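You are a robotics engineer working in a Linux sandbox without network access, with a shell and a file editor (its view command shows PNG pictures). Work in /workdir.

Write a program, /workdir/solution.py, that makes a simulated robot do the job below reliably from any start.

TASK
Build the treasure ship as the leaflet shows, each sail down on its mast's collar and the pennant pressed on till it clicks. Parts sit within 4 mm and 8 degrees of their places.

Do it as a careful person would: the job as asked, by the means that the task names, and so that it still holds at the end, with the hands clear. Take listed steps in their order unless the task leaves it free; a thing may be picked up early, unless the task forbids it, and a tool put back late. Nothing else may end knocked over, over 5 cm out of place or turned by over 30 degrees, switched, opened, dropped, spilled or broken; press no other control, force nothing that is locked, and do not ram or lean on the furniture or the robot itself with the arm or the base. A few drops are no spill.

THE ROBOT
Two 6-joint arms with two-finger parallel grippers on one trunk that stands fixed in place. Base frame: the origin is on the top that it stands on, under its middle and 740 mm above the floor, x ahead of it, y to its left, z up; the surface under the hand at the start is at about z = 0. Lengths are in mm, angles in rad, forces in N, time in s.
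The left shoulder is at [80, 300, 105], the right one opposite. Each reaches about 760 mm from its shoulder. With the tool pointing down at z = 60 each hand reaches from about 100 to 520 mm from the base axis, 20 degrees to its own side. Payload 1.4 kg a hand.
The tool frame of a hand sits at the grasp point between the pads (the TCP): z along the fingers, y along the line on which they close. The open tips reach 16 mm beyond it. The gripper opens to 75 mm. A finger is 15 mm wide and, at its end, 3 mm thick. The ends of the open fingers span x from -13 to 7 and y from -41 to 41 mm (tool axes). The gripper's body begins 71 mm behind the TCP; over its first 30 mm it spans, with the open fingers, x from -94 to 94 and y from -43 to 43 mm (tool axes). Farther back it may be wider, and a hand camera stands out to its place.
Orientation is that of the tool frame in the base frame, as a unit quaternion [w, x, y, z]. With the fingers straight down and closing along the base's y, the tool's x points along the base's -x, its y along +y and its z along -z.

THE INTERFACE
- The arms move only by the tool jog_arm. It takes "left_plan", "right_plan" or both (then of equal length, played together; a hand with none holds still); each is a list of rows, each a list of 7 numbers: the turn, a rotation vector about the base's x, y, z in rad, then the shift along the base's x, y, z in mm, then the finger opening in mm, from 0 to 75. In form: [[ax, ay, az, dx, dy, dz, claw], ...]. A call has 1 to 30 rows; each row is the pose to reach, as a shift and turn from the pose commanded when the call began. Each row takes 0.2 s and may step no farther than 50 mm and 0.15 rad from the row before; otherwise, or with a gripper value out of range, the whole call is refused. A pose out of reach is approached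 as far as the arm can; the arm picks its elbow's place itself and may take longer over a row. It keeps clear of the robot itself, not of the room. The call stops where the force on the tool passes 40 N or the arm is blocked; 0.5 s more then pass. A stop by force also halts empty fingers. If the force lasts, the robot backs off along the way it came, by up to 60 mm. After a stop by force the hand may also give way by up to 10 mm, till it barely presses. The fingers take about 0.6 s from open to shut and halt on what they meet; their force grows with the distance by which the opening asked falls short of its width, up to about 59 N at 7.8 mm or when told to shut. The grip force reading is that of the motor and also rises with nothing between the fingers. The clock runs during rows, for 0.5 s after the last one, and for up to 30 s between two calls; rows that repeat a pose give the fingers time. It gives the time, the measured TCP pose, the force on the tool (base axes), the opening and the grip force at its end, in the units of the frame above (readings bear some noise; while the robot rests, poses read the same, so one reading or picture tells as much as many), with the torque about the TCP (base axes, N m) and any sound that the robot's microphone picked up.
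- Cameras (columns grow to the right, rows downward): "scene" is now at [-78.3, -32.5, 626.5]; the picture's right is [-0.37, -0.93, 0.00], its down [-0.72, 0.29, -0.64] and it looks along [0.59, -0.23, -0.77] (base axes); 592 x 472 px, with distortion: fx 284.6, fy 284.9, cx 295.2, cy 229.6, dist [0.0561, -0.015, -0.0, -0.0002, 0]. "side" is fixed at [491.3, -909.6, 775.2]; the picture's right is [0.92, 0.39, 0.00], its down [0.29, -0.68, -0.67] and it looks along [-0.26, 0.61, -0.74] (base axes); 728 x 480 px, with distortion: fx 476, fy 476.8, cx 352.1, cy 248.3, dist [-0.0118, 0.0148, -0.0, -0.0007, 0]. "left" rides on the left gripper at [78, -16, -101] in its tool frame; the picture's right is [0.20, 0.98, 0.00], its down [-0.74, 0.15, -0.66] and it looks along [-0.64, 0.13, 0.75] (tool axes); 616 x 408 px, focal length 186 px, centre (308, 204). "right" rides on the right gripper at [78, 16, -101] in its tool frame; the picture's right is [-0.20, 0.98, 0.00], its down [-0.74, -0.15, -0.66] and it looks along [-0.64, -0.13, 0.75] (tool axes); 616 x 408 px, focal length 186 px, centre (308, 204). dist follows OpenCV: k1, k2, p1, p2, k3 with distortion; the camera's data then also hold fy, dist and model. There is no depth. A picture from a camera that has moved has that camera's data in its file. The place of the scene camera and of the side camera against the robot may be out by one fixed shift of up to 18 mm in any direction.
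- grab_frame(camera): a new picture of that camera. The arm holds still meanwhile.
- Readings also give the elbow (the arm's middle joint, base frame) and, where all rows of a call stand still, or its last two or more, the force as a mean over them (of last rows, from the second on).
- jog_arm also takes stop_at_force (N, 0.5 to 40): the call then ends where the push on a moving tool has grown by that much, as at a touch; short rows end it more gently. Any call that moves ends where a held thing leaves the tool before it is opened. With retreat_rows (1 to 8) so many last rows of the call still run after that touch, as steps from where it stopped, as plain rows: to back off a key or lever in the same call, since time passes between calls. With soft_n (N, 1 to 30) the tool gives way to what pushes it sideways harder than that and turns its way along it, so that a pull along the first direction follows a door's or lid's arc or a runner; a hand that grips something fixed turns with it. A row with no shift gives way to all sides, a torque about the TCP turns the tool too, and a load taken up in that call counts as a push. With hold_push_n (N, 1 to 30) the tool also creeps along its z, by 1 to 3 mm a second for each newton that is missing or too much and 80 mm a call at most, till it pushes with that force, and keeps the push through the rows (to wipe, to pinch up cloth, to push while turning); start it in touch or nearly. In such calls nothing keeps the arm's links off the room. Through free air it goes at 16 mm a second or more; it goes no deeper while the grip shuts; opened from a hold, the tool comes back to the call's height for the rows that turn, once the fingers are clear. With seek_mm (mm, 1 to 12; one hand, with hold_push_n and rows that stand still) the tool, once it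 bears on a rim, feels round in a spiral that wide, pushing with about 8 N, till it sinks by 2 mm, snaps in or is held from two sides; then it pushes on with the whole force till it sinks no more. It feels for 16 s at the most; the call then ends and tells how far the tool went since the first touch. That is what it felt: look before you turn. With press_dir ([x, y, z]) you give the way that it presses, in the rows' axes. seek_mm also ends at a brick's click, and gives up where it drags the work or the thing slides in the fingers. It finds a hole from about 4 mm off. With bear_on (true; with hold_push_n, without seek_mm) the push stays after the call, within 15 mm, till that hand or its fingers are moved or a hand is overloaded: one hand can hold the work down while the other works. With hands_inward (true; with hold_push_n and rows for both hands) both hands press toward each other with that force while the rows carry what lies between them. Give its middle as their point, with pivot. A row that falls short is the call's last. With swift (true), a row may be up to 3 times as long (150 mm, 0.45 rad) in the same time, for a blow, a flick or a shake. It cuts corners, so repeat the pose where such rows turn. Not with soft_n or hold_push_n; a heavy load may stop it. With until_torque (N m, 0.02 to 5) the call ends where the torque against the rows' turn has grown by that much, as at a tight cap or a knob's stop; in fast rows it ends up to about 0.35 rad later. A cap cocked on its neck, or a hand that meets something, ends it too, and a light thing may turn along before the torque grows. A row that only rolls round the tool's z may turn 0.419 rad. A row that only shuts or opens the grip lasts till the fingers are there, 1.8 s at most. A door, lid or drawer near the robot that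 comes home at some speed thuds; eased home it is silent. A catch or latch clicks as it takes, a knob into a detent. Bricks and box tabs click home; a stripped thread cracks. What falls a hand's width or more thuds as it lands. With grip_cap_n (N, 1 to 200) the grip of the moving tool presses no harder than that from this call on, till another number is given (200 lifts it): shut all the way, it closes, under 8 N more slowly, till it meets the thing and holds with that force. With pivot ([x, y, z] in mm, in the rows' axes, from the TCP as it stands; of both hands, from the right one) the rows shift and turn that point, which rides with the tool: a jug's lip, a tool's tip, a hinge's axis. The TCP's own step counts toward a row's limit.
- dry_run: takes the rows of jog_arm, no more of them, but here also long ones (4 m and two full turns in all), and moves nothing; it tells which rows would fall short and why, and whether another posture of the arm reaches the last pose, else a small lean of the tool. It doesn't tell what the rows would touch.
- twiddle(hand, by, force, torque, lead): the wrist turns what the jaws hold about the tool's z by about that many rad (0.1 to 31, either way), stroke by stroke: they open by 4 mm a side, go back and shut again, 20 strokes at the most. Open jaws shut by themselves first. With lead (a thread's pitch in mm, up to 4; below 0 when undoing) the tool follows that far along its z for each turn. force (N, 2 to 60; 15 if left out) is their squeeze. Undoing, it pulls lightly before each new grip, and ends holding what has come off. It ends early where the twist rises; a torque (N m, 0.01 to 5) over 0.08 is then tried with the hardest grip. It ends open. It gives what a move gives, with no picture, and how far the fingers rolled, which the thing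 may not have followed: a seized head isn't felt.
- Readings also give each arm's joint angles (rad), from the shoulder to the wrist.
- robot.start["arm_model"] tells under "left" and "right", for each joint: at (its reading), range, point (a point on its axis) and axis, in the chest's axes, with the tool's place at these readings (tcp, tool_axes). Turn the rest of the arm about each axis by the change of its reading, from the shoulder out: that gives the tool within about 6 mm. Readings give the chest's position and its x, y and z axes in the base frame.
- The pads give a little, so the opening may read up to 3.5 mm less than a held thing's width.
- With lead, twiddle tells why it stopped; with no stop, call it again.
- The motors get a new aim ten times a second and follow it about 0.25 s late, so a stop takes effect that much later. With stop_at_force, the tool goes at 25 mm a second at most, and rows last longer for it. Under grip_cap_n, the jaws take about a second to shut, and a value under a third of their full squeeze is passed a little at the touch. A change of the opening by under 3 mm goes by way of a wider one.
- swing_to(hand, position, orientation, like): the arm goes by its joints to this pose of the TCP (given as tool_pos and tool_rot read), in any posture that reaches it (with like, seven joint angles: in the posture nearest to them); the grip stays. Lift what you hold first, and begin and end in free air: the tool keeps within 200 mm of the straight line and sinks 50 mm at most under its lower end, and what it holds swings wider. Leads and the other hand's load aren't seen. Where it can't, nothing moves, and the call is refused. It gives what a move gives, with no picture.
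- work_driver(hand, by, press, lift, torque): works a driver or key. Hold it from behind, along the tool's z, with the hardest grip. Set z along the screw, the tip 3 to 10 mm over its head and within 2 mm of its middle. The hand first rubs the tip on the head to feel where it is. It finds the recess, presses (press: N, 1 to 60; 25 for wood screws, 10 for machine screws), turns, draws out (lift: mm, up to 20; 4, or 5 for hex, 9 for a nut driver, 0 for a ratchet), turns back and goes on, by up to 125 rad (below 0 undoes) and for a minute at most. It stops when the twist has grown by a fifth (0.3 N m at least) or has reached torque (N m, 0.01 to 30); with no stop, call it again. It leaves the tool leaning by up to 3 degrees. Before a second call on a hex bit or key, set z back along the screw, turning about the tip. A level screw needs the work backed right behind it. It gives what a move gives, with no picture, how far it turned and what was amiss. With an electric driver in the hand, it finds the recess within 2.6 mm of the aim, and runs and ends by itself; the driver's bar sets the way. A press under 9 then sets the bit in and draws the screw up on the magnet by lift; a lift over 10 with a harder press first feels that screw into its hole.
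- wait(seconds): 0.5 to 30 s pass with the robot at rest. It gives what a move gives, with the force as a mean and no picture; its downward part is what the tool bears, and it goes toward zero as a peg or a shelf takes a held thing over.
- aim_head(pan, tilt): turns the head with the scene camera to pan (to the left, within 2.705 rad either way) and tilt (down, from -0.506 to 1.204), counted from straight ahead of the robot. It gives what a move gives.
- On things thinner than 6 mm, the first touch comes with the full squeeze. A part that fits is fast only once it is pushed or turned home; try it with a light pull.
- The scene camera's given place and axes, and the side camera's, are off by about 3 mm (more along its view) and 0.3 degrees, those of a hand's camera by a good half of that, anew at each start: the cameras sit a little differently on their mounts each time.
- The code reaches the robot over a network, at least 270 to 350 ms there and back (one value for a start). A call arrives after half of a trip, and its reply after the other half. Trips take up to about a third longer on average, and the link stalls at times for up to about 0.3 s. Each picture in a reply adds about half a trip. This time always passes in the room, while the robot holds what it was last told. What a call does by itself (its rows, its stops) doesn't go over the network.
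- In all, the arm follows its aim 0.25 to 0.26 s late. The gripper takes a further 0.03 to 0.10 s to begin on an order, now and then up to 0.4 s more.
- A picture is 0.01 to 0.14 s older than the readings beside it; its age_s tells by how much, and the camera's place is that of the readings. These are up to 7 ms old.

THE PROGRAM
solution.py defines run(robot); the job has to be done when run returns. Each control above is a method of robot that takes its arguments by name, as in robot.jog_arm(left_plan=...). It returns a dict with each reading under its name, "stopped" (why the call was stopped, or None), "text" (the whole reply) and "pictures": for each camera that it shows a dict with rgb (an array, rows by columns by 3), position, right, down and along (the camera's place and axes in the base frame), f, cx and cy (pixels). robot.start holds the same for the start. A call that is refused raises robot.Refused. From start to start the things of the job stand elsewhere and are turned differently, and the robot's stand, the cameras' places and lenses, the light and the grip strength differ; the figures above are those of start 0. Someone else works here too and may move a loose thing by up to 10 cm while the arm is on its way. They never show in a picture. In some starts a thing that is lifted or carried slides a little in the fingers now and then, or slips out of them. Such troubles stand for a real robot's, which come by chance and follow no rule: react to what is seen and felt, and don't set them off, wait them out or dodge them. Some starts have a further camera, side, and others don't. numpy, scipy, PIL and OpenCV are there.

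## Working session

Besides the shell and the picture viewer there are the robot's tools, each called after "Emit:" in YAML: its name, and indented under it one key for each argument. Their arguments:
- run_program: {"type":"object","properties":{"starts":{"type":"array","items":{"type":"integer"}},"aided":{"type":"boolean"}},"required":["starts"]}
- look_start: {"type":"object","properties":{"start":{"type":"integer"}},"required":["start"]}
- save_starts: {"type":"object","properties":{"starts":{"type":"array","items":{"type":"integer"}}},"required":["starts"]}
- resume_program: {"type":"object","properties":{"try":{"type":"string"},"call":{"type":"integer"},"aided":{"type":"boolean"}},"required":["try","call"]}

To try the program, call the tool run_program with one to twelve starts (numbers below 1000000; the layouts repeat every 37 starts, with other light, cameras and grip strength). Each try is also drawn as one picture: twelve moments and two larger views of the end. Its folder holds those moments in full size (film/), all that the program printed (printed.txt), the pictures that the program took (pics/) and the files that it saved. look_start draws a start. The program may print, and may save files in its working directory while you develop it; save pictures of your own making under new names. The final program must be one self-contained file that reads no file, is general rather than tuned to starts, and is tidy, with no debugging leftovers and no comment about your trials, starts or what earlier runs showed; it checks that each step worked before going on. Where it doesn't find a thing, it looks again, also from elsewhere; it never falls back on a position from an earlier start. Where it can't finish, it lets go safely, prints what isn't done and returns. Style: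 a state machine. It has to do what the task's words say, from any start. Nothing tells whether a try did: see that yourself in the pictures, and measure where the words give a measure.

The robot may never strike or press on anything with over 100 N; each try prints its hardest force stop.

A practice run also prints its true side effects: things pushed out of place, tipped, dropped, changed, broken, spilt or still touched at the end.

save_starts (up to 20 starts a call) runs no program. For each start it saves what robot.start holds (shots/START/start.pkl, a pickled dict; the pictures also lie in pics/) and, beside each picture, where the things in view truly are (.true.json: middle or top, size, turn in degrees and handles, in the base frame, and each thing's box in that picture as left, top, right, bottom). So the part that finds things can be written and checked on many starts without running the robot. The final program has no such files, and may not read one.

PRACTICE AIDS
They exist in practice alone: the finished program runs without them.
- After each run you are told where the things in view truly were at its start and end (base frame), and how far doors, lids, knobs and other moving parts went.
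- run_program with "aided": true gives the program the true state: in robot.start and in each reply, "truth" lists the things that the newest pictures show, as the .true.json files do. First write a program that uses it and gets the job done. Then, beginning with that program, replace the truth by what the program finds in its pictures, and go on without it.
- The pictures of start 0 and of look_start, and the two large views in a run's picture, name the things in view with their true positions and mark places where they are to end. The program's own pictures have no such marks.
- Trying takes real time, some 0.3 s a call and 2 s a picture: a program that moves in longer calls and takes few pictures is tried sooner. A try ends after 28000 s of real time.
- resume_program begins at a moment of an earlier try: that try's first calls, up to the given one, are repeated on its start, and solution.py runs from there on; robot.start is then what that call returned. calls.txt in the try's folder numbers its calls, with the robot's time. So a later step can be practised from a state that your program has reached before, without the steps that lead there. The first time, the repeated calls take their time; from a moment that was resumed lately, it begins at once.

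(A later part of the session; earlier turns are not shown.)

```bash
cd /workdir; cat dev/lk.py; ./lg 019_39 8 60 | grep -v sag | cut -c1-170; grep chest runs/019_start39/suspects.txt | head -30; cd dev; FULL=1 python lk.py 019_39 44 46
```

```text
# usage: lk.py run n1 n2 ...  (env FULL=1 whole picture, SZ size)
from models import *
def load(run,n):
    d=pickle.load(open(glob.glob(f'/workdir/runs/{run}/looks/{n}.pkl')[0],'rb'));d['pic']['rgb']=cv2.imdecode(d['pic']['rgb'],1);v=View(d['pic']);v.pose=d['pose'];return d,v
if __name__=='__main__':
    ims=[];run=None
    for n in sys.argv[1:]:
        if '_' in n: run=n.replace('_','_start');continue
        d,v=load(run,n);it=[(KINDS[k].shape,p) for k,p,q in d['things']]
        scr=it+[(KINDS[k].shape,p) for k,p in d['all'] if not any(np.allclose(p,b) for a,b in it)]+([(gripper_shape(round(d['width'])),d['tool'])] if d['tool'] is not None else [])
        small=[i for i in it if i[0].radius<120] or it
        if os.environ.get('FULL') or not it: kw=dict(k=float(os.environ.get('FULL',1)),pad=0,box=[(0,0),v.size])
        else: kw=dict(size=int(os.environ.get('SZ',330)),pad=int(os.environ.get('PAD',30)),box=np.clip(np.vstack([v.project(apply(p,s.corners))[0] for s,p in small]),0,v.size))
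        ims.append(overlay(v,[] if os.environ.get('RAW') else it,text=n+' '+' '.join('%.2f'%t[2] for t in d['things']),screens=scr,flip=d['tool'] is not None,**kw))
    grid(ims,min(len(ims),int(os.environ.get('COLS',2 if os.environ.get('FULL') else 4))))
8/8 table [ -20. -876. 692. 400.]
11/13 look s | leaflet 0.85 | cargo 0.76 | hull 0.65 e-6.3,-1.3,-0.0 y0 t0/0 z0
13/22 look s
15/26 look s
17/29 look s
17/29 search: no camera gets a view
17/29 search: no camera gets a view
17/29 search: no camera gets a view
17/29 search: no camera gets a view
17/29 search: no camera gets a view
17/29 search: no camera gets a view
17/29 search: no camera gets a view
17/29 search: no camera gets a view
17/29 search: no camera gets a view
17/29 search: no camera gets a view
17/29 search: no camera gets a view
17/29 search: no camera gets a view
17/29 search: no camera gets a view
17/29 search: no camera gets a view
17/29 search: no camera gets a view
17/29 search: no camera gets a view
17/29 search: no camera gets a view
17/29 search: no camera gets a view
17/29 search: no camera gets a view
17/29 search: no camera gets a view
17/29 search: no camera gets a view
17/29 search: no camera gets a view
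17/29 search: no camera gets a view
17/29 search: no camera gets a view
17/29 search: no camera gets a view
17/29 search: no camera gets a view
17/29 search: no camera gets a view
17/29 search: no camera gets a view
17/29 search: no camera gets a view
17/29 search: no camera gets a view
17/29 search: no camera gets a view
17/29 search: no camera gets a view
17/29 search: no camera gets a view
17/29 search: no camera gets a view
17/29 search: no camera gets a view
17/29 search: no camera gets a view
17/29 search: no camera gets a view
17/29 search: no camera gets a view
17/29 search: no camera gets a view
17/29 search: no camera gets a view
17/29 search: no camera gets a view
17/29 search: no camera gets a view
17/29 search: no camera gets a view
17/29 search: no camera gets a view
17/29 search: no camera gets a view
17/29 search: no camera gets a view
17/29 search: no camera gets a view
17/29 search: no camera gets a view
17/29 search: no camera gets a view
17/29 search: no camera gets a view
17/29 search: no camera gets a view
17/29 search: no camera gets a view
17/29 search: no camera gets a view
17/29 search: no camera gets a view
17/29 search: no camera gets a view
17/29 search: no camera gets a view
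17/29 search: no camera gets a view
17/29 search: no camera gets a view
17/29 STATE choose None
17/29 STATE search port barrel
19/48 look l | cargo 0.90 
22/87 look r | hull 0.83 e2.9,6.0,-0.0 y0 t0/0 z0
25/124 look l | cargo 0.80 
25/124 found rudder 1.56 e1.7,4.2,0.1 y1 t1/1 z7
28/156 look r | hull 0.79 e3.1,5.6,-0.0 y0 t0/0 z0
28/156 found pennant 1.63 e9.4,7.5,-8.0 y0 t0/0 z8
28/156 found large sail 1.36 e7.5,8.1,-7.8 y0 t1/0 z8
31/188 look l | hull 0.80 e3.2,1.9,-0.0 y-0 t0/0 z0 | cargo 0.91 
31/188 found roof 1.61 e2.5,0.5,-0.0 y0 t1/0 z8
33/214 look l | cargo 0.83 
33/214 found barrel 1.44 e3.1,1.0,0.0 y0 t0/0 z0
33/214 found barrel 1.21 e0.4,1.2,-0.0 y0 t0/0 z8
35/230 look l | cargo 0.89 
35/230 found cabin 1.58 e1.3,2.4,0.0 y1 t1/0 z0
38/257 look r
40/288 look r
42/315 look r
44/343 look r
44/343 found short mast 1.32 e18.6,-8.9,-8.3 y0 t1/0 z8
46/365 look r
46/365 found chest 1.39 e-89.2,-670.2,-9.5 y50 t170/0 z8
49/392 look l | hull 0.64 e2.8,1.5,-0.0 y0 t0/0 z0
49/392 found small sail 1.39 e2.7,0.3,0.0 y1 t0/0 z0
52/413 look r
52/413 found tall mast 1.38 e4.1,11.5,-7.8 y0 t4/3 z8
54/430 look r
54/430 found short mast 1.58 e7.6,5.5,-7.9 y0 t0/0 z8
57/443 look l | hull 0.81 e3.0,2.1,-0.0 y0 t0/0 z0 | cargo 0.91 
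60/460 look r | hull 0.79 e3.2,2.4,-0.0 y0 t0/0 z0
19 spot chest |0.56 0.00| [250. 118.  22.] e-2.0,-1.0,-0.5 y4 t0/0 z8
19 spot chest |0.55 0.00| [250. 118.  22.] e-2.0,-1.0,-0.5 y-16 t0/0 z8
19 spot chest |0.42 0.00| [517.  85.  14.] e265.0,-33.9,-9.5 y-33 t170/0 z8
19 spot chest |0.55 0.00| [253. 118.  22.] e1.0,-1.0,-0.5 y24 t0/0 z8
19 spot chest |0.41 0.00| [523.  79.  14.] e271.2,-40.3,-9.1 y-29 t90/0 z8
19 spot chest |0.43 0.00| [517.  85.  14.] e265.0,-34.1,-9.5 y-29 t170/0 z8
19 spot chest |0.58 0.00| [244. 115.  22.] e-8.0,-4.0,-0.5 y4 t0/0 z8
22 spot chest |0.44 0.00| [ 310. -302.   55.] e58.0,-420.6,31.7 y-64 t113/0 z8
22 spot chest |0.52 0.00| [ 349. -446.   14.] e96.9,-565.0,-9.5 y28 t170/0 z8
22 spot chest |0.62 0.00| [ 349. -446.   14.] e97.1,-565.0,-9.5 y39 t170/0 z8
22 spot chest |0.45 0.00| [ 358. -467.   15.] e106.4,-585.9,-8.3 y39 t113/0 z8
22 spot chest |0.43 0.00| [ 298. -197.   55.] e46.0,-315.6,31.7 y-64 t113/0 z8
22 spot chest |0.51 0.00| [ 352. -443.   15.] e100.4,-561.9,-8.3 y39 t113/0 z8
22 spot chest |0.44 0.00| [ 166. -185.   15.] e-85.6,-303.9,-8.3 y39 t113/0 z8
22 spot chest |0.44 0.00| [ 166. -200.   15.] e-86.1,-318.8,-8.7 y-49 t146/0 z8
22 spot chest |0.50 0.00| [ 349. -446.   15.] e96.8,-565.0,-8.7 y28 t146/0 z8
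22 spot chest |0.43 0.00| [ 166. -197.   14.] e-86.4,-316.0,-9.1 y28 t90/0 z8
25 spot chest |0.40 0.00| [502. 103.  14.] e249.9,-16.0,-9.5 y-2 t170/0 z8
25 spot chest |0.41 0.00| [502. 103.  15.] e249.9,-15.8,-8.7 y-33 t146/0 z8
25 spot chest |0.40 0.00| [502. 106.  15.] e249.8,-12.9,-8.7 y-18 t146/0 z8
28 spot chest |0.57 0.00| [ 385. -581.   14.] e133.4,-699.9,-9.1 y39 t90/0 z8
28 spot chest |0.55 0.00| [ 376. -584.   14.] e124.1,-703.0,-9.5 y39 t170/0 z8
28 spot chest |0.57 0.00| [ 382. -581.   14.] e130.4,-699.9,-9.1 y39 t90/0 z8
28 spot chest |0.54 0.00| [ 379. -584.   14.] e127.1,-703.0,-9.5 y24 t170/0 z8
28 spot chest |0.58 0.00| [ 376. -581.   14.] e123.9,-700.0,-9.5 y44 t170/0 z8
28 spot chest |0.54 0.00| [ 391. -530.   15.] e139.4,-648.9,-8.3 y39 t113/0 z8
28 spot chest |0.56 0.00| [ 394. -563.   15.] e142.4,-682.0,-8.3 y24 t113/0 z8
28 spot chest |0.69 0.00| [ 439. -596.   15.] e187.4,-714.9,-8.3 y39 t113/0 z8
28 spot chest |0.75 0.00| [ 442. -596.   15.] e190.4,-715.0,-8.3 y24 t113/0 z8
28 spot chest |0.42 0.00| [ 436. -554.   14.] e184.1,-673.0,-9.5 y17 t170/0 z8
```

View /workdir/tmp/a.png

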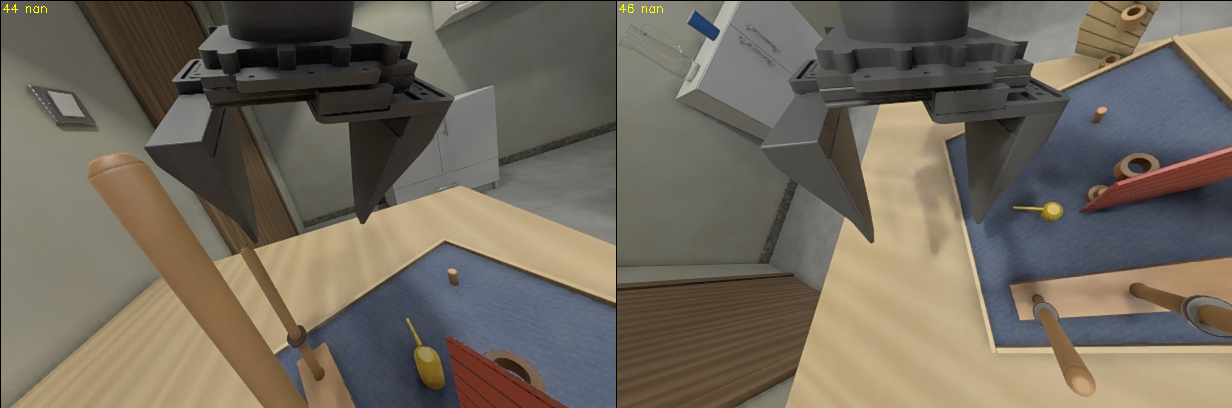

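```bash
cd /workdir/dev; RAW=1 FULL=1 python lk.py 019_39 11 13; cd ..; cat src/52_spotting.py; cat src/50_sight.py
```

```text
# --------------------------------------------------------------------------
# Spotting: where in a picture a thing of some kind may be.
# --------------------------------------------------------------------------


def table_bounds(view):
    """The corners of the table's top: as far as the colour before the robot goes on."""
    places = np.moveaxis(np.mgrid[100:1000:8, -1100:1100:8, :1][..., 0], 0, -1).astype(float)
    shown = view.shows(places.reshape(-1, 3)).reshape(places.shape[:2])
    rgb = view.sample(view.project(places)[0])
    near, inner = places[:, 0, 0] < 600, np.abs(places[0, :, 1]) < 300
    usual = np.median(rgb[shown & inner & (places[..., 0] < 200)], 0)
    alike = (norm(hue_of(rgb) - hue_of(usual)) < 0.13) & (np.abs(np.log((rgb.sum(-1) + 1) / usual.sum())) < 0.6) & shown
    wide = places[0, alike[near].sum(0) > 0.3 * shown[near].sum(0) + 2, 1]
    across = (places[0, :, 1] > wide.min(initial=-400)) & (places[0, :, 1] < wide.max(initial=400))
    deep = places[alike[:, across].sum(1) > 0.3 * shown[:, across].sum(1) + 2, 0, 0]
    return np.array([(-20, wide.min(initial=-400)), (deep.max(initial=600), wide.max(initial=400))])


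def table_places(bounds, pitch):
    """A grid over the part of the table that the arms reach."""
    (near, right), (far, left) = bounds
    places = np.mgrid[near:far - 25:pitch, right + 25:left - 25:pitch, :1].reshape(3, -1).T.astype(float)
    return places[np.min([norm(places - arm_base(side)) for side in SIDES], 0) < 680]


class EdgeMaps:
    """A view's edge strength in several directions. What known things cover counts as undecided."""

    DIRECTIONS, UNDECIDED, POINTS, TILE = 8, 0.25, 40, 70.0

    def __init__(self, view, screens):
        self.view, self.open = view, view.clear.copy()
        for shape, pose in screens:
            view.blot(self.open, [solid for solid in shape.solids if solid.paints[0] != "felt"], pose)
        self.open[[0, -1]] = self.open[:, [0, -1]] = 0
        self.open = cv2.erode(self.open, np.ones((3, 3))) > 0.99
        slopes = [cv2.Sobel(view.rgb, cv2.CV_32F, *order, scale=1 / 8) for order in ((1, 0), (0, 1))]
        angles = np.arange(self.DIRECTIONS) * math.pi / self.DIRECTIONS
        change = np.array([slopes[0] * math.sin(angle) - slopes[1] * math.cos(angle) for angle in angles])
        power = (change.mean(-1) ** 2 + 2.5 * change.var(-1)) / (1.6 + 0.035 * view.rgb.mean(-1)) ** 2
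        strength = power / (1 + power) * (power / (power.max(0) + 1e-6)) ** 2
        self.maps = np.where(self.open, [cv2.dilate(layer, np.ones((3, 3))) for layer in strength], np.float32(self.UNDECIDED))
        self.paints = np.array([np.where(self.open, likeness(view.rgb, np.array(paint)), self.UNDECIDED) for paint in PAINT.values()], np.float32)

    def read(self, maps, layers, places, points):
        """The mean over points, each in its layer of the maps, when they are shifted to each of the places."""
        view = self.view
        local = (apply(inverse(view.pose), places).T.astype(np.float32)[:, :, None]
                 + (points @ view.pose[:3, :3]).T.astype(np.float32)[:, None])
        scale = view.focal / np.maximum(local[2], 1)
        column, row = (np.clip(local[i] * scale + float(view.centre[i] + 0.5), 0, view.size[i] - 1).astype(int) for i in (0, 1))
        return maps.ravel()[(layers * view.size[1] + row) * view.size[0] + column].mean(1)

    def scores(self, shape, pose, places):
        """How well a shape, posed so at the origin, fits at each of some places that lie close together."""
        middle = places.mean(0)
        eye = apply(inverse(pose), self.view.pose[:3, 3] - middle)
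        index, points, kinds = shape.edges_seen_from(eye)[:3]
        points, directions = apply(pose, points), shape.directions[index] @ pose[:3, :3].T
        tangents = self.view.project(points + middle + directions)[0] - self.view.project(points + middle)[0]
        layers = np.round(np.arctan2(tangents[:, 1], tangents[:, 0]) / math.pi * self.DIRECTIONS).astype(int) % self.DIRECTIONS
        edge = evenly(norm(tangents) * (shape.lengths * shape.importance)[index] * EDGE_WEIGHTS[kinds] ** 2, self.POINTS)
        skin = evenly(np.maximum((shape.skin_normals * unit(eye - shape.skin)).sum(1), 0), self.POINTS // 2)
        return (self.read(self.maps, layers[edge], places, points[edge])
                * (0.3 + 0.7 * self.read(self.paints, shape.skin_paints[skin], places, apply(pose, shape.skin[skin]))))

    def spot(self, kind, rests, places, count, alike):
        """The likeliest poses of a kind that rests on one of the places; at most so many alike in place."""
        shape, found = kind.shape, []
        main_paint = self.paints[np.bincount(shape.skin_paints[shape.skin_normals[:, 2] > -0.5]).argmax()]
        painted = cv2.dilate(cv2.blur(main_paint, (3, 3)), np.ones((11, 11)))[None]
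        painted[:, [0, -1]] = painted[:, :, [0, -1]] = 0
        turns = math.ceil(np.clip(shape.radius / 2.2, 18, 60) / kind.folds) if kind.folds < Kind.ROUND else 1
        for rest in rests:
            likely = places[self.read(painted, 0, places, apply(rest, shape.middle)[None]) > 0.35]
            tiles = np.unique(np.round(likely[:, :2] / max(self.TILE, shape.radius)) @ (1, 1000), return_inverse=True)[1]
            yaws = np.arange(turns) / turns / kind.folds if lean(rest) < 0.1 else np.arange(0, 1, min(1 / 20, 1.2 / shape.radius))
            for tile, pose in itertools.product(range(tiles.max(initial=-1) + 1), turn(2, 2 * math.pi * yaws) @ rest):
                near = likely[tiles == tile]
                scores = self.scores(shape, pose, near)
                found.append((scores.max(), shift(near[scores.argmax()]) @ pose))
        chosen = []
        for score, pose in sorted(found, key=lambda item: -item[0])[:200]:
            rivals = sum(norm(apply(pose, shape.middle) - apply(other, shape.middle)) < 0.7 * shape.radius for other in chosen)
            if score > 0.2 and rivals < alike and len(chosen) < count:
                chosen.append(pose)
        return chosen


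def evenly(weights, count):
    """So many indices, spread in proportion to the weights."""
    return np.searchsorted(np.cumsum(weights), (np.arange(count) + 0.5) / count * weights.sum())
# --------------------------------------------------------------------------
# Sight: fitting the edges of shapes to pictures.
# --------------------------------------------------------------------------

EDGE_WEIGHTS = np.array([1.0, 0.3, 0.8, 1.2, 0.6])
SWELL = 0.35
Sighting = namedtuple("Sighting", "pose covariance quality telltale count")  # Telltale: the quality at the most important edges.


def spread(across, up, tilt, spin):
    """The covariance of a pose from its deviations in mm and degrees."""
    return np.diag(np.array([across, across, up, tilt * DEG, tilt * DEG, spin * DEG]) ** 2)


def hue_of(rgb):
    """Two log ratios of the colour channels, which shading leaves alone."""
    logs = np.log(np.asarray(rgb, np.float32) + 8)
    return np.stack([logs[..., 0] - logs[..., 1], logs[..., 1] - logs[..., 2]], -1)


PAINT_HUES = hue_of(list(PAINTS.values()))


def likeness(rgb, paints):
    """How well colours agree with paints, from 0 to 1."""
    seen, pure = hue_of(rgb), PAINT_HUES[paints]
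    faded = pure * np.clip((seen * pure).sum(-1) / ((pure * pure).sum(-1) + 1e-6), 0.6, 1.2)[..., None]
    off = (seen - faded) / ((0.11, 0.15) + 0.12 * norm(pure)[..., None])
    return np.where(paints == PAINT["any"], 1.0, np.exp(-0.5 * (off ** 2).sum(-1)))


class View:
    """A picture without distortion, and the pose of the camera that took it."""

    def __init__(self, picture):
        self.pose = make_pose(picture["position"], np.transpose([picture[axis] for axis in ("right", "down", "along")]))
        self.focal, self.centre = picture["f"], np.array([picture["cx"], picture["cy"]]) - 0.5
        rgb = np.asarray(picture["rgb"], np.float32)
        self.size = np.array(rgb.shape[1::-1])
        self.clear = np.ones(rgb.shape[:2], np.float32)
        if "dist" in picture:
            ideal = np.array([[self.focal, 0, self.centre[0]], [0, self.focal, self.centre[1]], [0, 0, 1]])
            lens = ideal.copy()
            lens[1, 1] = picture["fy"]
            maps = cv2.initUndistortRectifyMap(lens, np.array(picture["dist"], float), None, ideal, tuple(self.size), cv2.CV_32F)
            rgb = cv2.remap(rgb, *maps, cv2.INTER_CUBIC, borderMode=cv2.BORDER_REPLICATE).clip(0, 255)
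            self.clear = cv2.remap(self.clear, *maps, cv2.INTER_NEAREST)
        self.rgb = cv2.GaussianBlur(rgb, (0, 0), 0.55)

    def halved(self):
        small = copy.copy(self)
        small.rgb, small.clear = cv2.pyrDown(self.rgb), self.clear[::2, ::2].copy()
        small.focal, small.centre, small.size = self.focal / 2, self.centre / 2, (self.size + 1) // 2
        return small

    def project(self, points):
        """Pixels and depths of points in the base frame."""
        local = (points - self.pose[:3, 3]) @ self.pose[:3, :3]
        return local[..., :2] / np.maximum(local[..., 2:], 1.0) * self.focal + self.centre, local[..., 2]

    def blot(self, image, solids, pose):
        """Clear the pixels of an image that solids cover."""
        for solid in solids:
            pixels, depth = self.project(apply(pose, solid.rings.reshape(-1, 3)))
            if (depth > 1).any():
                cv2.fillConvexPoly(image, cv2.convexHull(np.round(pixels).astype(np.int32)), 0)

    def blot_balls(self, balls):
        """Take what these balls cover as hidden."""
        columns, rows = np.meshgrid(np.arange(0, self.size[0], 4), np.arange(0, self.size[1], 4))
        rays = unit(np.insert((np.stack([columns, rows], -1) - self.centre) / self.focal, 2, 1.0, axis=-1))
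        centres = apply(inverse(self.pose), balls[:, :3])
        free = (rays @ centres.T < np.sqrt(np.maximum(norm(centres) ** 2 - balls[:, 3] ** 2, 0))).all(-1)
        self.clear = self.clear * cv2.resize(free.astype(np.float32), tuple(self.size))

    def sample(self, pixels, image=None):
        flat = pixels.reshape(len(pixels), -1, 2).astype(np.float32)
        image = self.rgb if image is None else image
        found = cv2.remap(image, flat, None, cv2.INTER_LINEAR, borderMode=cv2.BORDER_REPLICATE)
        return found.reshape(pixels.shape[:-1] + image.shape[2:])

    def shows(self, points, screens=()):
        """Which points lie in the picture and behind none of the screens, each a shape and its pose."""
        pixels, depth = self.project(points)
        shown = (depth > 25) & (pixels > 3).all(1) & (pixels < self.size - 4).all(1)
        if shown.any():
            shown &= self.sample(pixels, self.clear) > 0.99
            shown[shown] = unscreened(points[shown], self.pose[:3, 3], screens)
        return shown


def unscreened(points, eye, screens):
    free = np.ones(len(points), bool)
    for shape, pose in screens:
        close = free & (norm(np.cross(unit(points - eye), apply(pose, shape.middle) - eye)) < shape.radius + 2)
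        if close.any():
            back = inverse(pose)
            lifted = points[close] + 3 * unit(eye - points[close])
            free[close] = ~shape.hides(apply(back, lifted), apply(back, eye), 0.8)
    return free


class Edges:
    """The edges of a shape at one pose in one view, and the picture's edges that lie near them."""

    STEP, PEAKS, FEWEST = 0.5, 7, 8

    def __init__(self, view, shape, pose, screens):
        self.view = view
        index, points, kinds, paints, inward = shape.edges_seen_from(apply(inverse(pose), view.pose[:3, 3]))
        points = apply(pose, points)
        pixels, depth = view.project(points)
        tangents = (view.project(points + 0.01 * shape.directions[index] @ pose[:3, :3].T)[0] - pixels) * 100
        covered = np.cumsum(norm(tangents) * shape.lengths[index] * view.shows(points, screens))
        keep = np.flatnonzero(np.diff(covered // max(1.7, covered.max(initial=0) / 420), prepend=0))
        self.count, self.index, self.kinds, self.paints = len(keep), index[keep], kinds[keep], paints[keep]
        self.points, self.pixels, self.tangents = points[keep], pixels[keep], unit(tangents[keep])
        normals = self.tangents[:, ::-1] * (1, -1)
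        paint_side = view.project(self.points + 0.1 * inward[keep] @ pose[:3, :3].T)[0] - self.pixels
        self.normals = normals * np.where((normals * paint_side).sum(1) < 0, -1, 1)[:, None]
        slope = np.c_[self.normals * view.focal, -(self.normals * (self.pixels - view.centre)).sum(1)]
        slope = slope / depth[keep, None] @ view.pose[:3, :3].T
        self.jacobian = np.c_[slope, np.cross(self.points - pose[:3, 3], slope), self.kinds == OUTLINE]
        self.weights = EDGE_WEIGHTS[self.kinds] * shape.importance[self.index]
        self.worth = 1 / (1 + self.weights.sum() / 45)
        self.leeway = max(0.8, 0.6 * view.focal / max(60, depth.mean()))

    def search(self, reach):
        """Find the strongest edges of the picture within so many pixels across each edge point."""
        steps = np.arange(-reach - 2, reach + 2.01, self.STEP)
        line = self.pixels[:, None] + steps[:, None] * self.normals[:, None]
        profile = sum(self.view.sample(line + k * self.tangents[:, None]) for k in (-1.0, 0.0, 1.0)) / 3
        grey = profile.mean(-1)
        change = profile[:, 5:-3] - profile[:, 3:-5]
        rise = change.mean(-1)
        response = np.sqrt(rise ** 2 + 2.5 * change.var(-1))
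        response = np.where((self.kinds == DARK_INSIDE)[:, None], rise, response)
        valley = (grey[:, 1:-7] + grey[:, 7:-1]) / 2 - grey[:, 4:-4] - 0.3 * np.abs(grey[:, 1:-7] - grey[:, 7:-1])
        response = np.where((self.kinds == DARK_LINE)[:, None], valley, response)
        before, peak, after = response[:, :-2], response[:, 1:-1], response[:, 2:]
        contrast = np.maximum(peak, 0) / (1.6 + 0.035 * grey[:, 5:-5])
        colour = likeness(profile[:, 8:-2], self.paints[:, None])
        strength = contrast ** 2 / (1 + contrast ** 2) * (0.25 + 0.75 * np.sqrt(colour)) * ((peak > before) & (peak >= after))
        offsets = steps[5:-5] + self.STEP * np.clip((after - before) / np.maximum(4 * peak - 2 * before - 2 * after, 1e-6), -1, 1)
        best = np.argsort(-strength, axis=1)[:, :self.PEAKS]
        self.strengths, self.offsets = np.take_along_axis(strength, best, 1), np.take_along_axis(offsets, best, 1)

    def match(self, moved, blur):
        """For edges moved by so many pixels: their support, where they are drawn to, and how firmly."""
        pull = self.strengths * np.exp(-0.5 * ((self.offsets - moved[..., None]) / blur) ** 2)
        total = pull.sum(-1) + 1e-9
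        return pull.max(-1), (pull * self.offsets).sum(-1) / total, self.weights * total / (total + 0.25)

    def equations(self, step, blur):
        """The normal equations at each of several steps of the pose."""
        _, aim, firmness = self.match(step @ self.jacobian.T, blur)
        weighted = self.jacobian.T * (firmness * self.worth / (0.45 * blur) ** 2)[..., None, :]
        return weighted @ self.jacobian, (weighted @ aim[..., None])[..., 0]

    def support(self, step, blur):
        return self.match(step @ self.jacobian.T, blur)[0] @ self.weights / self.weights.sum()

    def rough_support(self, steps, blur):
        """The support of many steps, read from a table."""
        table = self.match(np.arange(-24, 25)[:, None] * 0.5 * blur, blur)[0]
        rows = np.clip(steps @ self.jacobian.T / (0.5 * blur) + 24.5, 0, 48).astype(int)
        return table[rows, np.arange(self.count)] @ self.weights


def fit_shape(view, shape, pose, covariance, screens=()):
    """Move a shape within its doubt till its edges agree with the picture.

    A seventh unknown is the share of a pixel by which blur swells or shrinks the outline.
    """
    doubt = np.pad(covariance, (0, 1)) + np.diag([0] * 6 + [SWELL ** 2])
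    prior, taken = np.linalg.inv(doubt), np.zeros(7)
    for widest in (30.0, 1.2, 0.5):
        edges = Edges(view, shape, nudged(pose, taken[:6]), screens)
        if edges.count < Edges.FEWEST:
            return Sighting(pose, covariance, 0.0, 0.0, 0)
        pixels = float(np.clip(np.sqrt(((edges.jacobian @ doubt) * edges.jacobian).sum(1).mean()), 0.5, widest))
        if pixels > 9 and edges.count > 150:
            taken[:6] = difference(fit_shape(view.halved(), shape, pose, covariance, screens).pose, pose)
            continue
        edges.search(math.ceil(2.8 * min(pixels, 12) + 1.5))
        steps, blur = np.zeros((1, 7)), float(np.clip(0.3 * pixels, 1.0, 3.5))
        if widest > 2:
            draws = np.random.default_rng(0).normal(size=(int(60 + 30 * min(pixels, 9) ** 2), 7)) @ np.linalg.cholesky(doubt).T
            steps = np.vstack([steps, draws[np.argsort(-edges.rough_support(draws, blur))[:14]]])
        for blur in np.geomspace(1.3 * blur, 0.7, 9 if widest > 2 else 5):
            matrix, vector = edges.equations(steps, blur)
            steps = np.linalg.solve(matrix + prior, (vector - prior @ taken)[..., None])[..., 0]
        support = edges.support(steps, edges.leeway)
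        best = np.argmax(support - 0.004 * (((steps + taken) @ prior) * (steps + taken)).sum(1))
        taken[:6] = difference(nudged(nudged(pose, taken[:6]), steps[best, :6]), pose)
    important = shape.importance[edges.index] == shape.importance.max()
    telltale = edges.match(edges.jacobian @ steps[best], edges.leeway)[0] @ important / (important.sum() + 3)
    return Sighting(nudged(pose, taken[:6]), np.linalg.inv(matrix[best] + prior)[:6, :6], support[best], telltale, edges.count)


def paint_agreement(view, shape, pose, screens):
    """How well the picture's colours agree with those of a shape's faces."""
    points = apply(pose, shape.skin)
    facing = (shape.skin_normals @ pose[:3, :3].T * unit(view.pose[:3, 3] - points)).sum(1)
    weights = np.maximum(facing, 0) * view.shows(points, screens)
    return likeness(view.sample(view.project(points)[0]), shape.skin_paints) @ weights / (weights.sum() + 1e-6)
```

View /workdir/tmp/a.png

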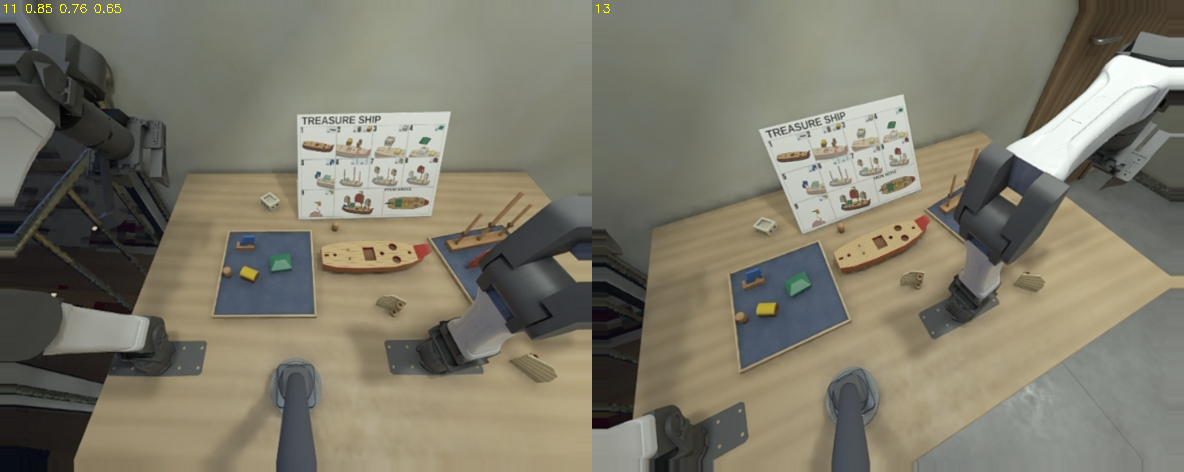

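```bash
cd /workdir; for s in 45 47 55 66; do echo == $s; grep -E "search:|TEXT" runs/019_start$s/log.txt | cut -c1-130 | awk '{k=$0; sub(/^[^ ]* /,"",k); if(k!=p) print; p=k}' | head -12; done; ./lg 019_55 500 546 | grep -v sag | cut -c1-210
```

```text
== 45
143/518 TEXT every row is in reach
== 47
117/404 TEXT right hand out of reach, approached as far as the arm can: row 1 (row 1: the arm can't take that pose from this postu
118/409 search: the right arm stopped: out of reach
515/1678 TEXT left hand would fall short: row 21 (row 21: joint 4 at its end (1 is at the shoulder); short by 34.0 mm and 4.433 ra
557/1793 TEXT right hand out of reach, approached as far as the arm can: row 1 (row 1: the arm can't take that pose from this post
676/2104 TEXT every row is in reach
732/2239 TEXT heard: snap
== 55
209/562 TEXT every row is in reach
== 66
156/477 TEXT every row is in reach
670/1671 TEXT heard: snap
501/1229 look r | hull 0.76 e3.1,0.7,0.0 y0 t0/0 z0 | rig 0.84 | tall mast 0.76 e2.1,1.2,-0.0 y0 t1/1 z16 | large sail 0.77 e2.2,1.8,0.6 y-0 t2/2 z98
501/1229 swung 102.26 -2.64
503/1231 look r | hull 0.76 e3.2,0.7,0.0 y0 t0/0 z0 | rig 0.81 | tall mast 0.75 e2.3,1.0,-0.0 y0 t1/1 z16 | large sail 0.76 e1.9,1.6,0.6 y-1 t2/2 z98
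503/1231 swung 104.9 -0.12
505/1236 STATE choose large sail
505/1236 STATE check large sail
506/1236 look r | hull 0.75 e3.1,0.7,0.0 y0 t0/0 z0 | rig 0.81 | tall mast 0.76 e2.3,1.0,-0.0 y0 t1/1 z16 | large sail 0.77 e2.8,1.4,0.5 y-1 t2/2 z98
506/1236 STATE choose large sail
507/1236 TEXT every row is in reach
507/1236 ===== move pennant right cost 21.2 w 16 at [-5.8 3.3 27. ] [ 0.6 -0.4 -0.7] pitch [45, 45] from [ 549. -299. -0.] to [113. 52. 0.] 120
507/1236 STATE fetch pennant
509/1252 look r | rig 0.91 | pennant 0.81 e4.1,0.9,-0.0 y-2 t0/0 z0
511/1256 look r | rig 0.93 | pennant 0.78 e4.4,0.8,0.0 y-1 t0/0 z0
513/1260 look r | pennant 0.82 e4.6,0.9,0.0 y-1 t0/0 z0
515/1264 look r | pennant 0.79 e4.5,0.9,0.0 y-0 t0/0 z0
516/1266 grasp [1.3 0.5 0.6] 14.5 16
517/1266 look r | pennant 0.81 e4.4,1.4,0.2 y1 t1/0 z0
519/1270 look r | pennant 0.81 e4.5,1.8,0.6 y2 t1/1 z28
519/1270 in hand [ 1.4 -0.1 0.3 -1.6 0.1 -1.7] 14.5
519/1270 STATE lay_down pennant
522/1279 look r | pennant 0.82 e2.2,2.6,0.1 y3 t1/0 z40
524/1283 look r | pennant 0.84 e2.4,2.3,0.0 y1 t0/1 z15
525/1287 lower 2 [-0.5 0.8 1.8 0. -0.1 -0.2]
526/1289 lower -5 [ 0.5 4.2 -0.4 1.2 -0.3 0. ]
530/1296 look r | pennant 0.84 e2.2,0.3,0.0 y-3 t0/0 z0
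530/1296 STATE choose pennant
533/1306 TEXT every row is in reach
533/1306 ===== move pennant left cost 7.7 w 16 at [ 8.1 0. 21. ] [-0.7 0. -0.7] pitch [45, 44] from [115. 55. 0.] LAST [306. -97. 205.] 152
533/1306 STATE fetch pennant
535/1312 look l | pennant 0.06 e24.2,90.3,0.0 y-0 t0/0 z0
535/1312 SETBACK the pennant isn't seen where it should be
535/1312 STATE recover pennant
536/1312 look l | pennant 0.07 e24.2,90.3,0.0 y-0 t0/0 z0
538/1316 look l | pennant 0.11 e24.2,90.3,0.0 y-0 t0/0 z0
540/1321 look l | cargo 0.88 | pennant 0.03 e24.2,90.3,0.0 y-0 t0/0 z0
542/1323 look l | cargo 0.88 | hull 0.71 e3.0,1.2,0.0 y0 t0/0 z0
545/1334 look l | hull 0.85 e3.2,1.3,0.0 y0 t0/0 z0
545/1334 found pennant 1.32 e-0.2,0.6,0.1 y-14 t180/0 z0
545/1334 STATE choose pennant
545/1334 SETBACK no way to bring the pennant to its place
545/1334 STATE recover pennant
545/1334 STATE choose pennant
545/1334 SETBACK no way to bring the pennant to its place
545/1334 STATE recover pennant
545/1334 STATE choose pennant
545/1334 SETBACK no way to bring the pennant to its place
545/1334 STATE recover pennant
545/1334 STATE choose pennant
545/1334 SETBACK no way to bring the pennant to its place
545/1334 STATE recover pennant
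545/1334 STATE choose pennant
545/1334 SETBACK no way to bring the pennant to its place
545/1334 STATE recover pennant
545/1334 STATE choose pennant
545/1334 SETBACK no way to bring the pennant to its place
545/1334 STATE recover pennant
545/1334 STATE choose pennant
545/1334 SETBACK no way to bring the pennant to its place
545/1334 STATE recover pennant
545/1334 STATE choose pennant
545/1334 STATE review None
```

```bash
cd /workdir; ./lg 019_45 8 75 | grep -v sag | cut -c1-140; grep barrel runs/019_start45/suspects.txt | awk '{print}' | grep -E "e-?[0-9]\.[0-9],-?[0-9]\.[0-9]," | head -20
```

```text
8/8 table [ -20. -724. 748. 548.]
12/16 look s | leaflet 0.83 | cargo 0.77 | rig 0.74 | hull 0.70 e-4.1,-6.3,-0.0 y0 t0/0 z0
14/30 look l | hull 0.68 e-0.2,-4.3,-0.0 y0 t0/0 z0 | rig 0.73 | cargo 0.62 
17/41 look r | hull 0.86 e1.0,-2.3,-0.0 y0 t0/0 z0 | rig 0.82 
21/54 look l | hull 0.62 e-0.1,-2.0,-0.0 y0 t0/0 z0 | cargo 0.76 
24/68 look r | hull 0.85 e0.4,-2.3,-0.0 y0 t0/0 z0 | rig 0.78 
26/78 look r | rig 0.76 
26/78 found small sail 1.6 e0.3,-2.3,-0.0 y-1 t0/0 z0
28/88 look r | hull 0.82 e0.7,-1.9,-0.0 y0 t0/0 z0 | rig 0.85 
28/88 found short mast 1.68 e0.5,-1.8,-0.0 y0 t1/0 z8
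28/88 found tall mast 1.68 e0.1,-2.0,0.0 y0 t1/0 z8
30/94 look r | hull 0.79 e0.3,-1.4,-0.0 y0 t0/0 z0 | rig 0.74 
30/94 found short mast 1.68 e0.7,-1.6,0.0 y0 t0/0 z8
32/100 look r | hull 0.79 e0.3,-1.5,-0.0 y0 t0/0 z0 | rig 0.68 
32/100 found large sail 1.55 e0.3,-1.9,-0.0 y-0 t0/0 z8
34/110 look r | hull 0.77 e0.5,-1.0,-0.0 y0 t0/0 z0 | rig 0.91 | cargo 0.87 
34/110 found small sail 1.51 e0.9,-0.7,-0.0 y-0 t0/0 z0
34/110 found chest 1.5 e1.9,0.1,-0.5 y-0 t0/0 z0
37/124 look l | cargo 0.70 
37/124 found roof 1.22 e7.5,-5.3,-3.0 y5 t0/10 z-3
41/140 look r | rig 0.95 
41/140 found pennant 1.21 e-1.8,-0.8,7.5 y-3 t5/0 z0
45/155 look l | hull 0.57 e0.1,0.9,-0.0 y0 t0/0 z0 | cargo 0.80 
45/155 found cabin 1.39 e1.6,-0.7,0.1 y1 t3/0 z0
48/165 look r | rig 0.96 
51/175 look l | cargo 0.79 
53/180 look l | cargo 0.80 
56/190 look l
60/203 look r | rig 0.90 
63/212 look l
65/216 look l | hull 0.63 e0.0,1.2,-0.0 y0 t0/0 z0 | cargo 0.75 
68/230 look r | rig 0.86 | hull 0.82 e0.1,1.2,-0.0 y0 t0/0 z0
71/246 look l | cargo 0.68 
73/258 look l | hull 0.66 e-0.1,1.1,-0.0 y0 t0/0 z0 | rig 0.79 
21 spot barrel |0.49 0.00| [256. 243.  23.] e2.0,-3.0,0.0 y0 t0/0 z8
21 spot barrel |0.49 0.00| [253. 246.  23.] e-1.0,0.0,0.0 y0 t0/0 z8
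21 spot barrel |0.47 0.00| [184. 135.  15.] e3.0,-1.0,0.0 y0 t0/0 z0
21 spot barrel |0.47 0.00| [175. 132.  15.] e-6.0,-4.0,0.0 y0 t0/0 z0
45 spot barrel |0.50 0.00| [181. 138.  15.] e0.0,2.0,0.0 y0 t0/0 z0
65 spot barrel |0.48 0.00| [181. 138.  15.] e0.0,2.0,0.0 y0 t0/0 z0
65 spot barrel |0.42 0.00| [253. 249.  23.] e-1.0,3.0,0.0 y0 t0/0 z8
65 spot barrel |0.41 0.00| [256. 243.  23.] e2.0,-3.0,0.0 y0 t0/0 z8
87 spot barrel |0.45 0.00| [253. 249.  23.] e-1.0,3.0,0.0 y0 t0/0 z8
87 spot barrel |0.45 0.00| [256. 243.  23.] e2.0,-3.0,0.0 y0 t0/0 z8
98 spot barrel |0.83 0.00| [256. 246.  23.] e2.0,0.0,0.0 y0 t0/0 z8
100 again barrel |0.83 0.49| [256. 246.  23.] e2.0,0.0,0.0 y0 t0/0 z8
100 spot barrel |0.49 0.00| [253. 246.  23.] e-1.0,0.0,0.0 y0 t0/0 z8
100 spot barrel |0.45 0.00| [181. 135.  15.] e0.0,-1.0,0.0 y0 t0/0 z0
114 spot barrel |0.78 0.00| [181. 135.  15.] e0.0,-1.0,0.0 y0 t0/0 z0
114 spot barrel |0.51 0.00| [181. 141.  10.] e0.0,5.2,-5.2 y0 t90/0 z0
114 spot barrel |0.51 0.00| [181. 141.  10.] e0.0,4.8,-5.2 y0 t90/0 z0
114 spot barrel |0.52 0.00| [184. 144.  10.] e2.9,7.8,-5.2 y0 t90/0 z0
114 spot barrel |0.52 0.00| [181. 141.  10.] e0.1,5.2,-5.2 y0 t90/0 z0
114 spot barrel |0.51 0.00| [256. 249.  18.] e1.9,2.8,-5.2 y0 t90/0 z8
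```

```bash
cd /workdir; ./lg 019_47 8 125 | grep -v sag | cut -c1-120 | head -70; grep -E "cabin|rudder" runs/019_start47/suspects.txt | grep -E "e-?1?[0-9]\.[0-9],-?1?[0-9]\.[0-9]," | head
```

```text
8/8 table [ -20. -572. 740. 692.]
12/17 look s | leaflet 0.83 | cargo 0.76 | rig 0.70 | hull 0.64 e-0.1,-9.1,-0.0 y-0 t0/0 z0
14/31 look l | hull 0.86 e0.5,-5.6,0.0 y-0 t0/0 z0 | rig 0.80 | cargo 0.74 
17/43 look r | hull 0.79 e1.4,-3.9,-0.0 y-0 t0/0 z0 | rig 0.84 
20/54 look l | cargo 0.75 | hull 0.69 e0.9,-3.7,-0.0 y-0 t0/0 z0
23/65 look r | rig 0.60 
25/74 look r | rig 0.72 | hull 0.77 e0.5,-3.4,-0.0 y-0 t0/0 z0
25/74 found small sail 1.79 e0.6,-3.4,0.0 y0 t0/0 z8
25/74 found large sail 1.6 e0.7,-4.0,0.0 y-0 t0/0 z8
27/83 look r | hull 0.79 e1.5,-3.8,-0.0 y-0 t0/0 z0 | rig 0.77 
27/83 found tall mast 1.77 e0.4,-4.1,0.0 y0 t0/0 z8
30/94 look r | rig 0.87 
30/94 found short mast 1.73 e0.5,-3.8,0.0 y0 t0/0 z8
30/94 found small sail 1.25 e4.6,0.1,-0.0 y-2 t1/0 z0
33/107 look r | hull 0.73 e1.8,-3.2,-0.0 y-0 t0/0 z0 | rig 0.77 
33/107 found short mast 1.72 e1.3,-3.3,0.0 y0 t0/0 z8
33/107 found pennant 1.46 e1.4,-3.1,-0.0 y-1 t0/0 z0
36/123 look l | cargo 0.79 
39/134 look l | cargo 0.74 
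39/134 found chest 1.33 e1.8,-2.3,-0.5 y-1 t1/0 z8
42/142 look r
45/150 look l | cargo 0.77 
45/150 found barrel 1.19 e2.9,-3.3,-0.0 y0 t0/0 z0
47/155 look l | cargo 0.69 
47/155 found barrel 1.19 e3.1,0.9,-0.0 y0 t1/0 z0
49/159 look l | cargo 0.60 
51/162 look l | cargo 0.61 
53/166 look l | cargo 0.62 
55/169 look l | cargo 0.62 
57/176 look l | hull 0.68 e1.6,-3.1,-0.0 y-0 t0/0 z0 | rig 0.73 | cargo 0.91 
59/183 look l | hull 0.71 e1.7,-3.1,-0.0 y-0 t0/0 z0
59/183 found roof 1.17 e0.4,-2.1,-0.0 y-0 t0/0 z0
61/187 look l | cargo 0.73 | hull 0.65 e1.8,-3.2,-0.0 y-0 t0/0 z0
63/194 look l | cargo 0.62 
65/199 look l | cargo 0.68 
67/205 look l | cargo 0.62 
69/210 look l | cargo 0.69 
71/215 look l | cargo 0.62 
73/221 look l
76/230 look r
78/238 look r | rig 0.88 
81/251 look l | cargo 0.74 
83/259 look l | hull 0.67 e1.8,-3.3,-0.0 y-0 t0/0 z0 | cargo 0.74 
86/272 look r | rig 0.85 
89/291 look r
91/302 look r | hull 0.73 e1.7,-3.1,-0.0 y-0 t0/0 z0 | rig 0.88 
95/322 look l | cargo 0.78 | hull 0.71 e1.6,-3.1,-0.0 y-0 t0/0 z0
98/333 look r
101/344 look l | cargo 0.70 
103/351 look l | cargo 0.71 
105/360 look l | cargo 0.72 | hull 0.68 e1.6,-3.1,-0.0 y-0 t0/0 z0
107/367 look l | cargo 0.72 | hull 0.68 e1.6,-3.1,-0.0 y-0 t0/0 z0
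109/375 look l | hull 0.80 e1.8,-3.4,-0.0 y-0 t0/0 z0 | rig 0.70 
112/386 look l | hull 0.73 e1.7,-3.3,-0.0 y-0 t0/0 z0 | rig 0.72 
116/400 look l
117/404 TEXT right hand out of reach, approached as far as the arm can: row 1 (row 1: the arm can't take that pose from 
118/409 search: the right arm stopped: out of reach
121/419 look l | cargo 0.86 
125/436 look r | rig 0.89 
20 spot rudder |0.56 0.00| [396. 430.  36.] e1.2,-3.4,-0.0 y-0 t0/1 z7
36 again rudder |0.56 0.54| [396. 430.  36.] e1.2,-3.4,-0.0 y-0 t0/1 z7
36 spot cabin |0.50 0.00| [532. 509.  13.] e4.0,-3.0,0.0 y10 t0/0 z0
36 spot cabin |0.50 0.00| [532. 506.  13.] e4.0,-6.0,0.0 y-10 t0/0 z0
36 spot rudder |0.54 0.00| [397. 430.  36.] e2.0,-2.9,-0.0 y-0 t0/1 z7
39 again rudder |0.56 0.54| [396. 430.  36.] e1.2,-3.4,-0.0 y-0 t0/1 z7
39 again rudder |0.54 0.54| [397. 430.  36.] e2.0,-2.9,-0.0 y-0 t0/1 z7
39 spot rudder |0.53 0.00| [397. 430.  36.] e2.2,-2.5,-0.0 y-0 t0/1 z7
45 again rudder |0.56 0.41| [396. 430.  36.] e1.2,-3.4,-0.0 y-0 t0/1 z7
45 again rudder |0.54 0.42| [397. 430.  36.] e2.0,-2.9,-0.0 y-0 t0/1 z7
```

```bash
cd /workdir/dev; ../lg 019_45 0 8; ../lg 019_47 0 8; FULL=1 python lk.py 019_45 45 34 019_47 39 55
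```

```text
0/0 STATE survey None
1/0 fingers left 0.92 [ 0.7 -0.2 0.6]
3/3 fingers left 0.96 [ 0.7 -0.2 0.5]
4/3 fingers right 0.96 [ 0.8 -0.6 -1.9]
6/6 fingers right 0.98 [ 0.8 -0.7 -2. ]
8/8 table [ -20. -724. 748. 548.]
0/0 STATE survey None
1/0 fingers left 0.98 [ 0. -0.9 -1.9]
3/3 fingers left 0.98 [-0. -0.9 -2. ]
4/3 fingers right 0.95 [-2.8 -0.5 1.4]
6/6 fingers right 0.99 [-2.8 -0.6 1.4]
8/8 table [ -20. -572. 740. 692.]
```

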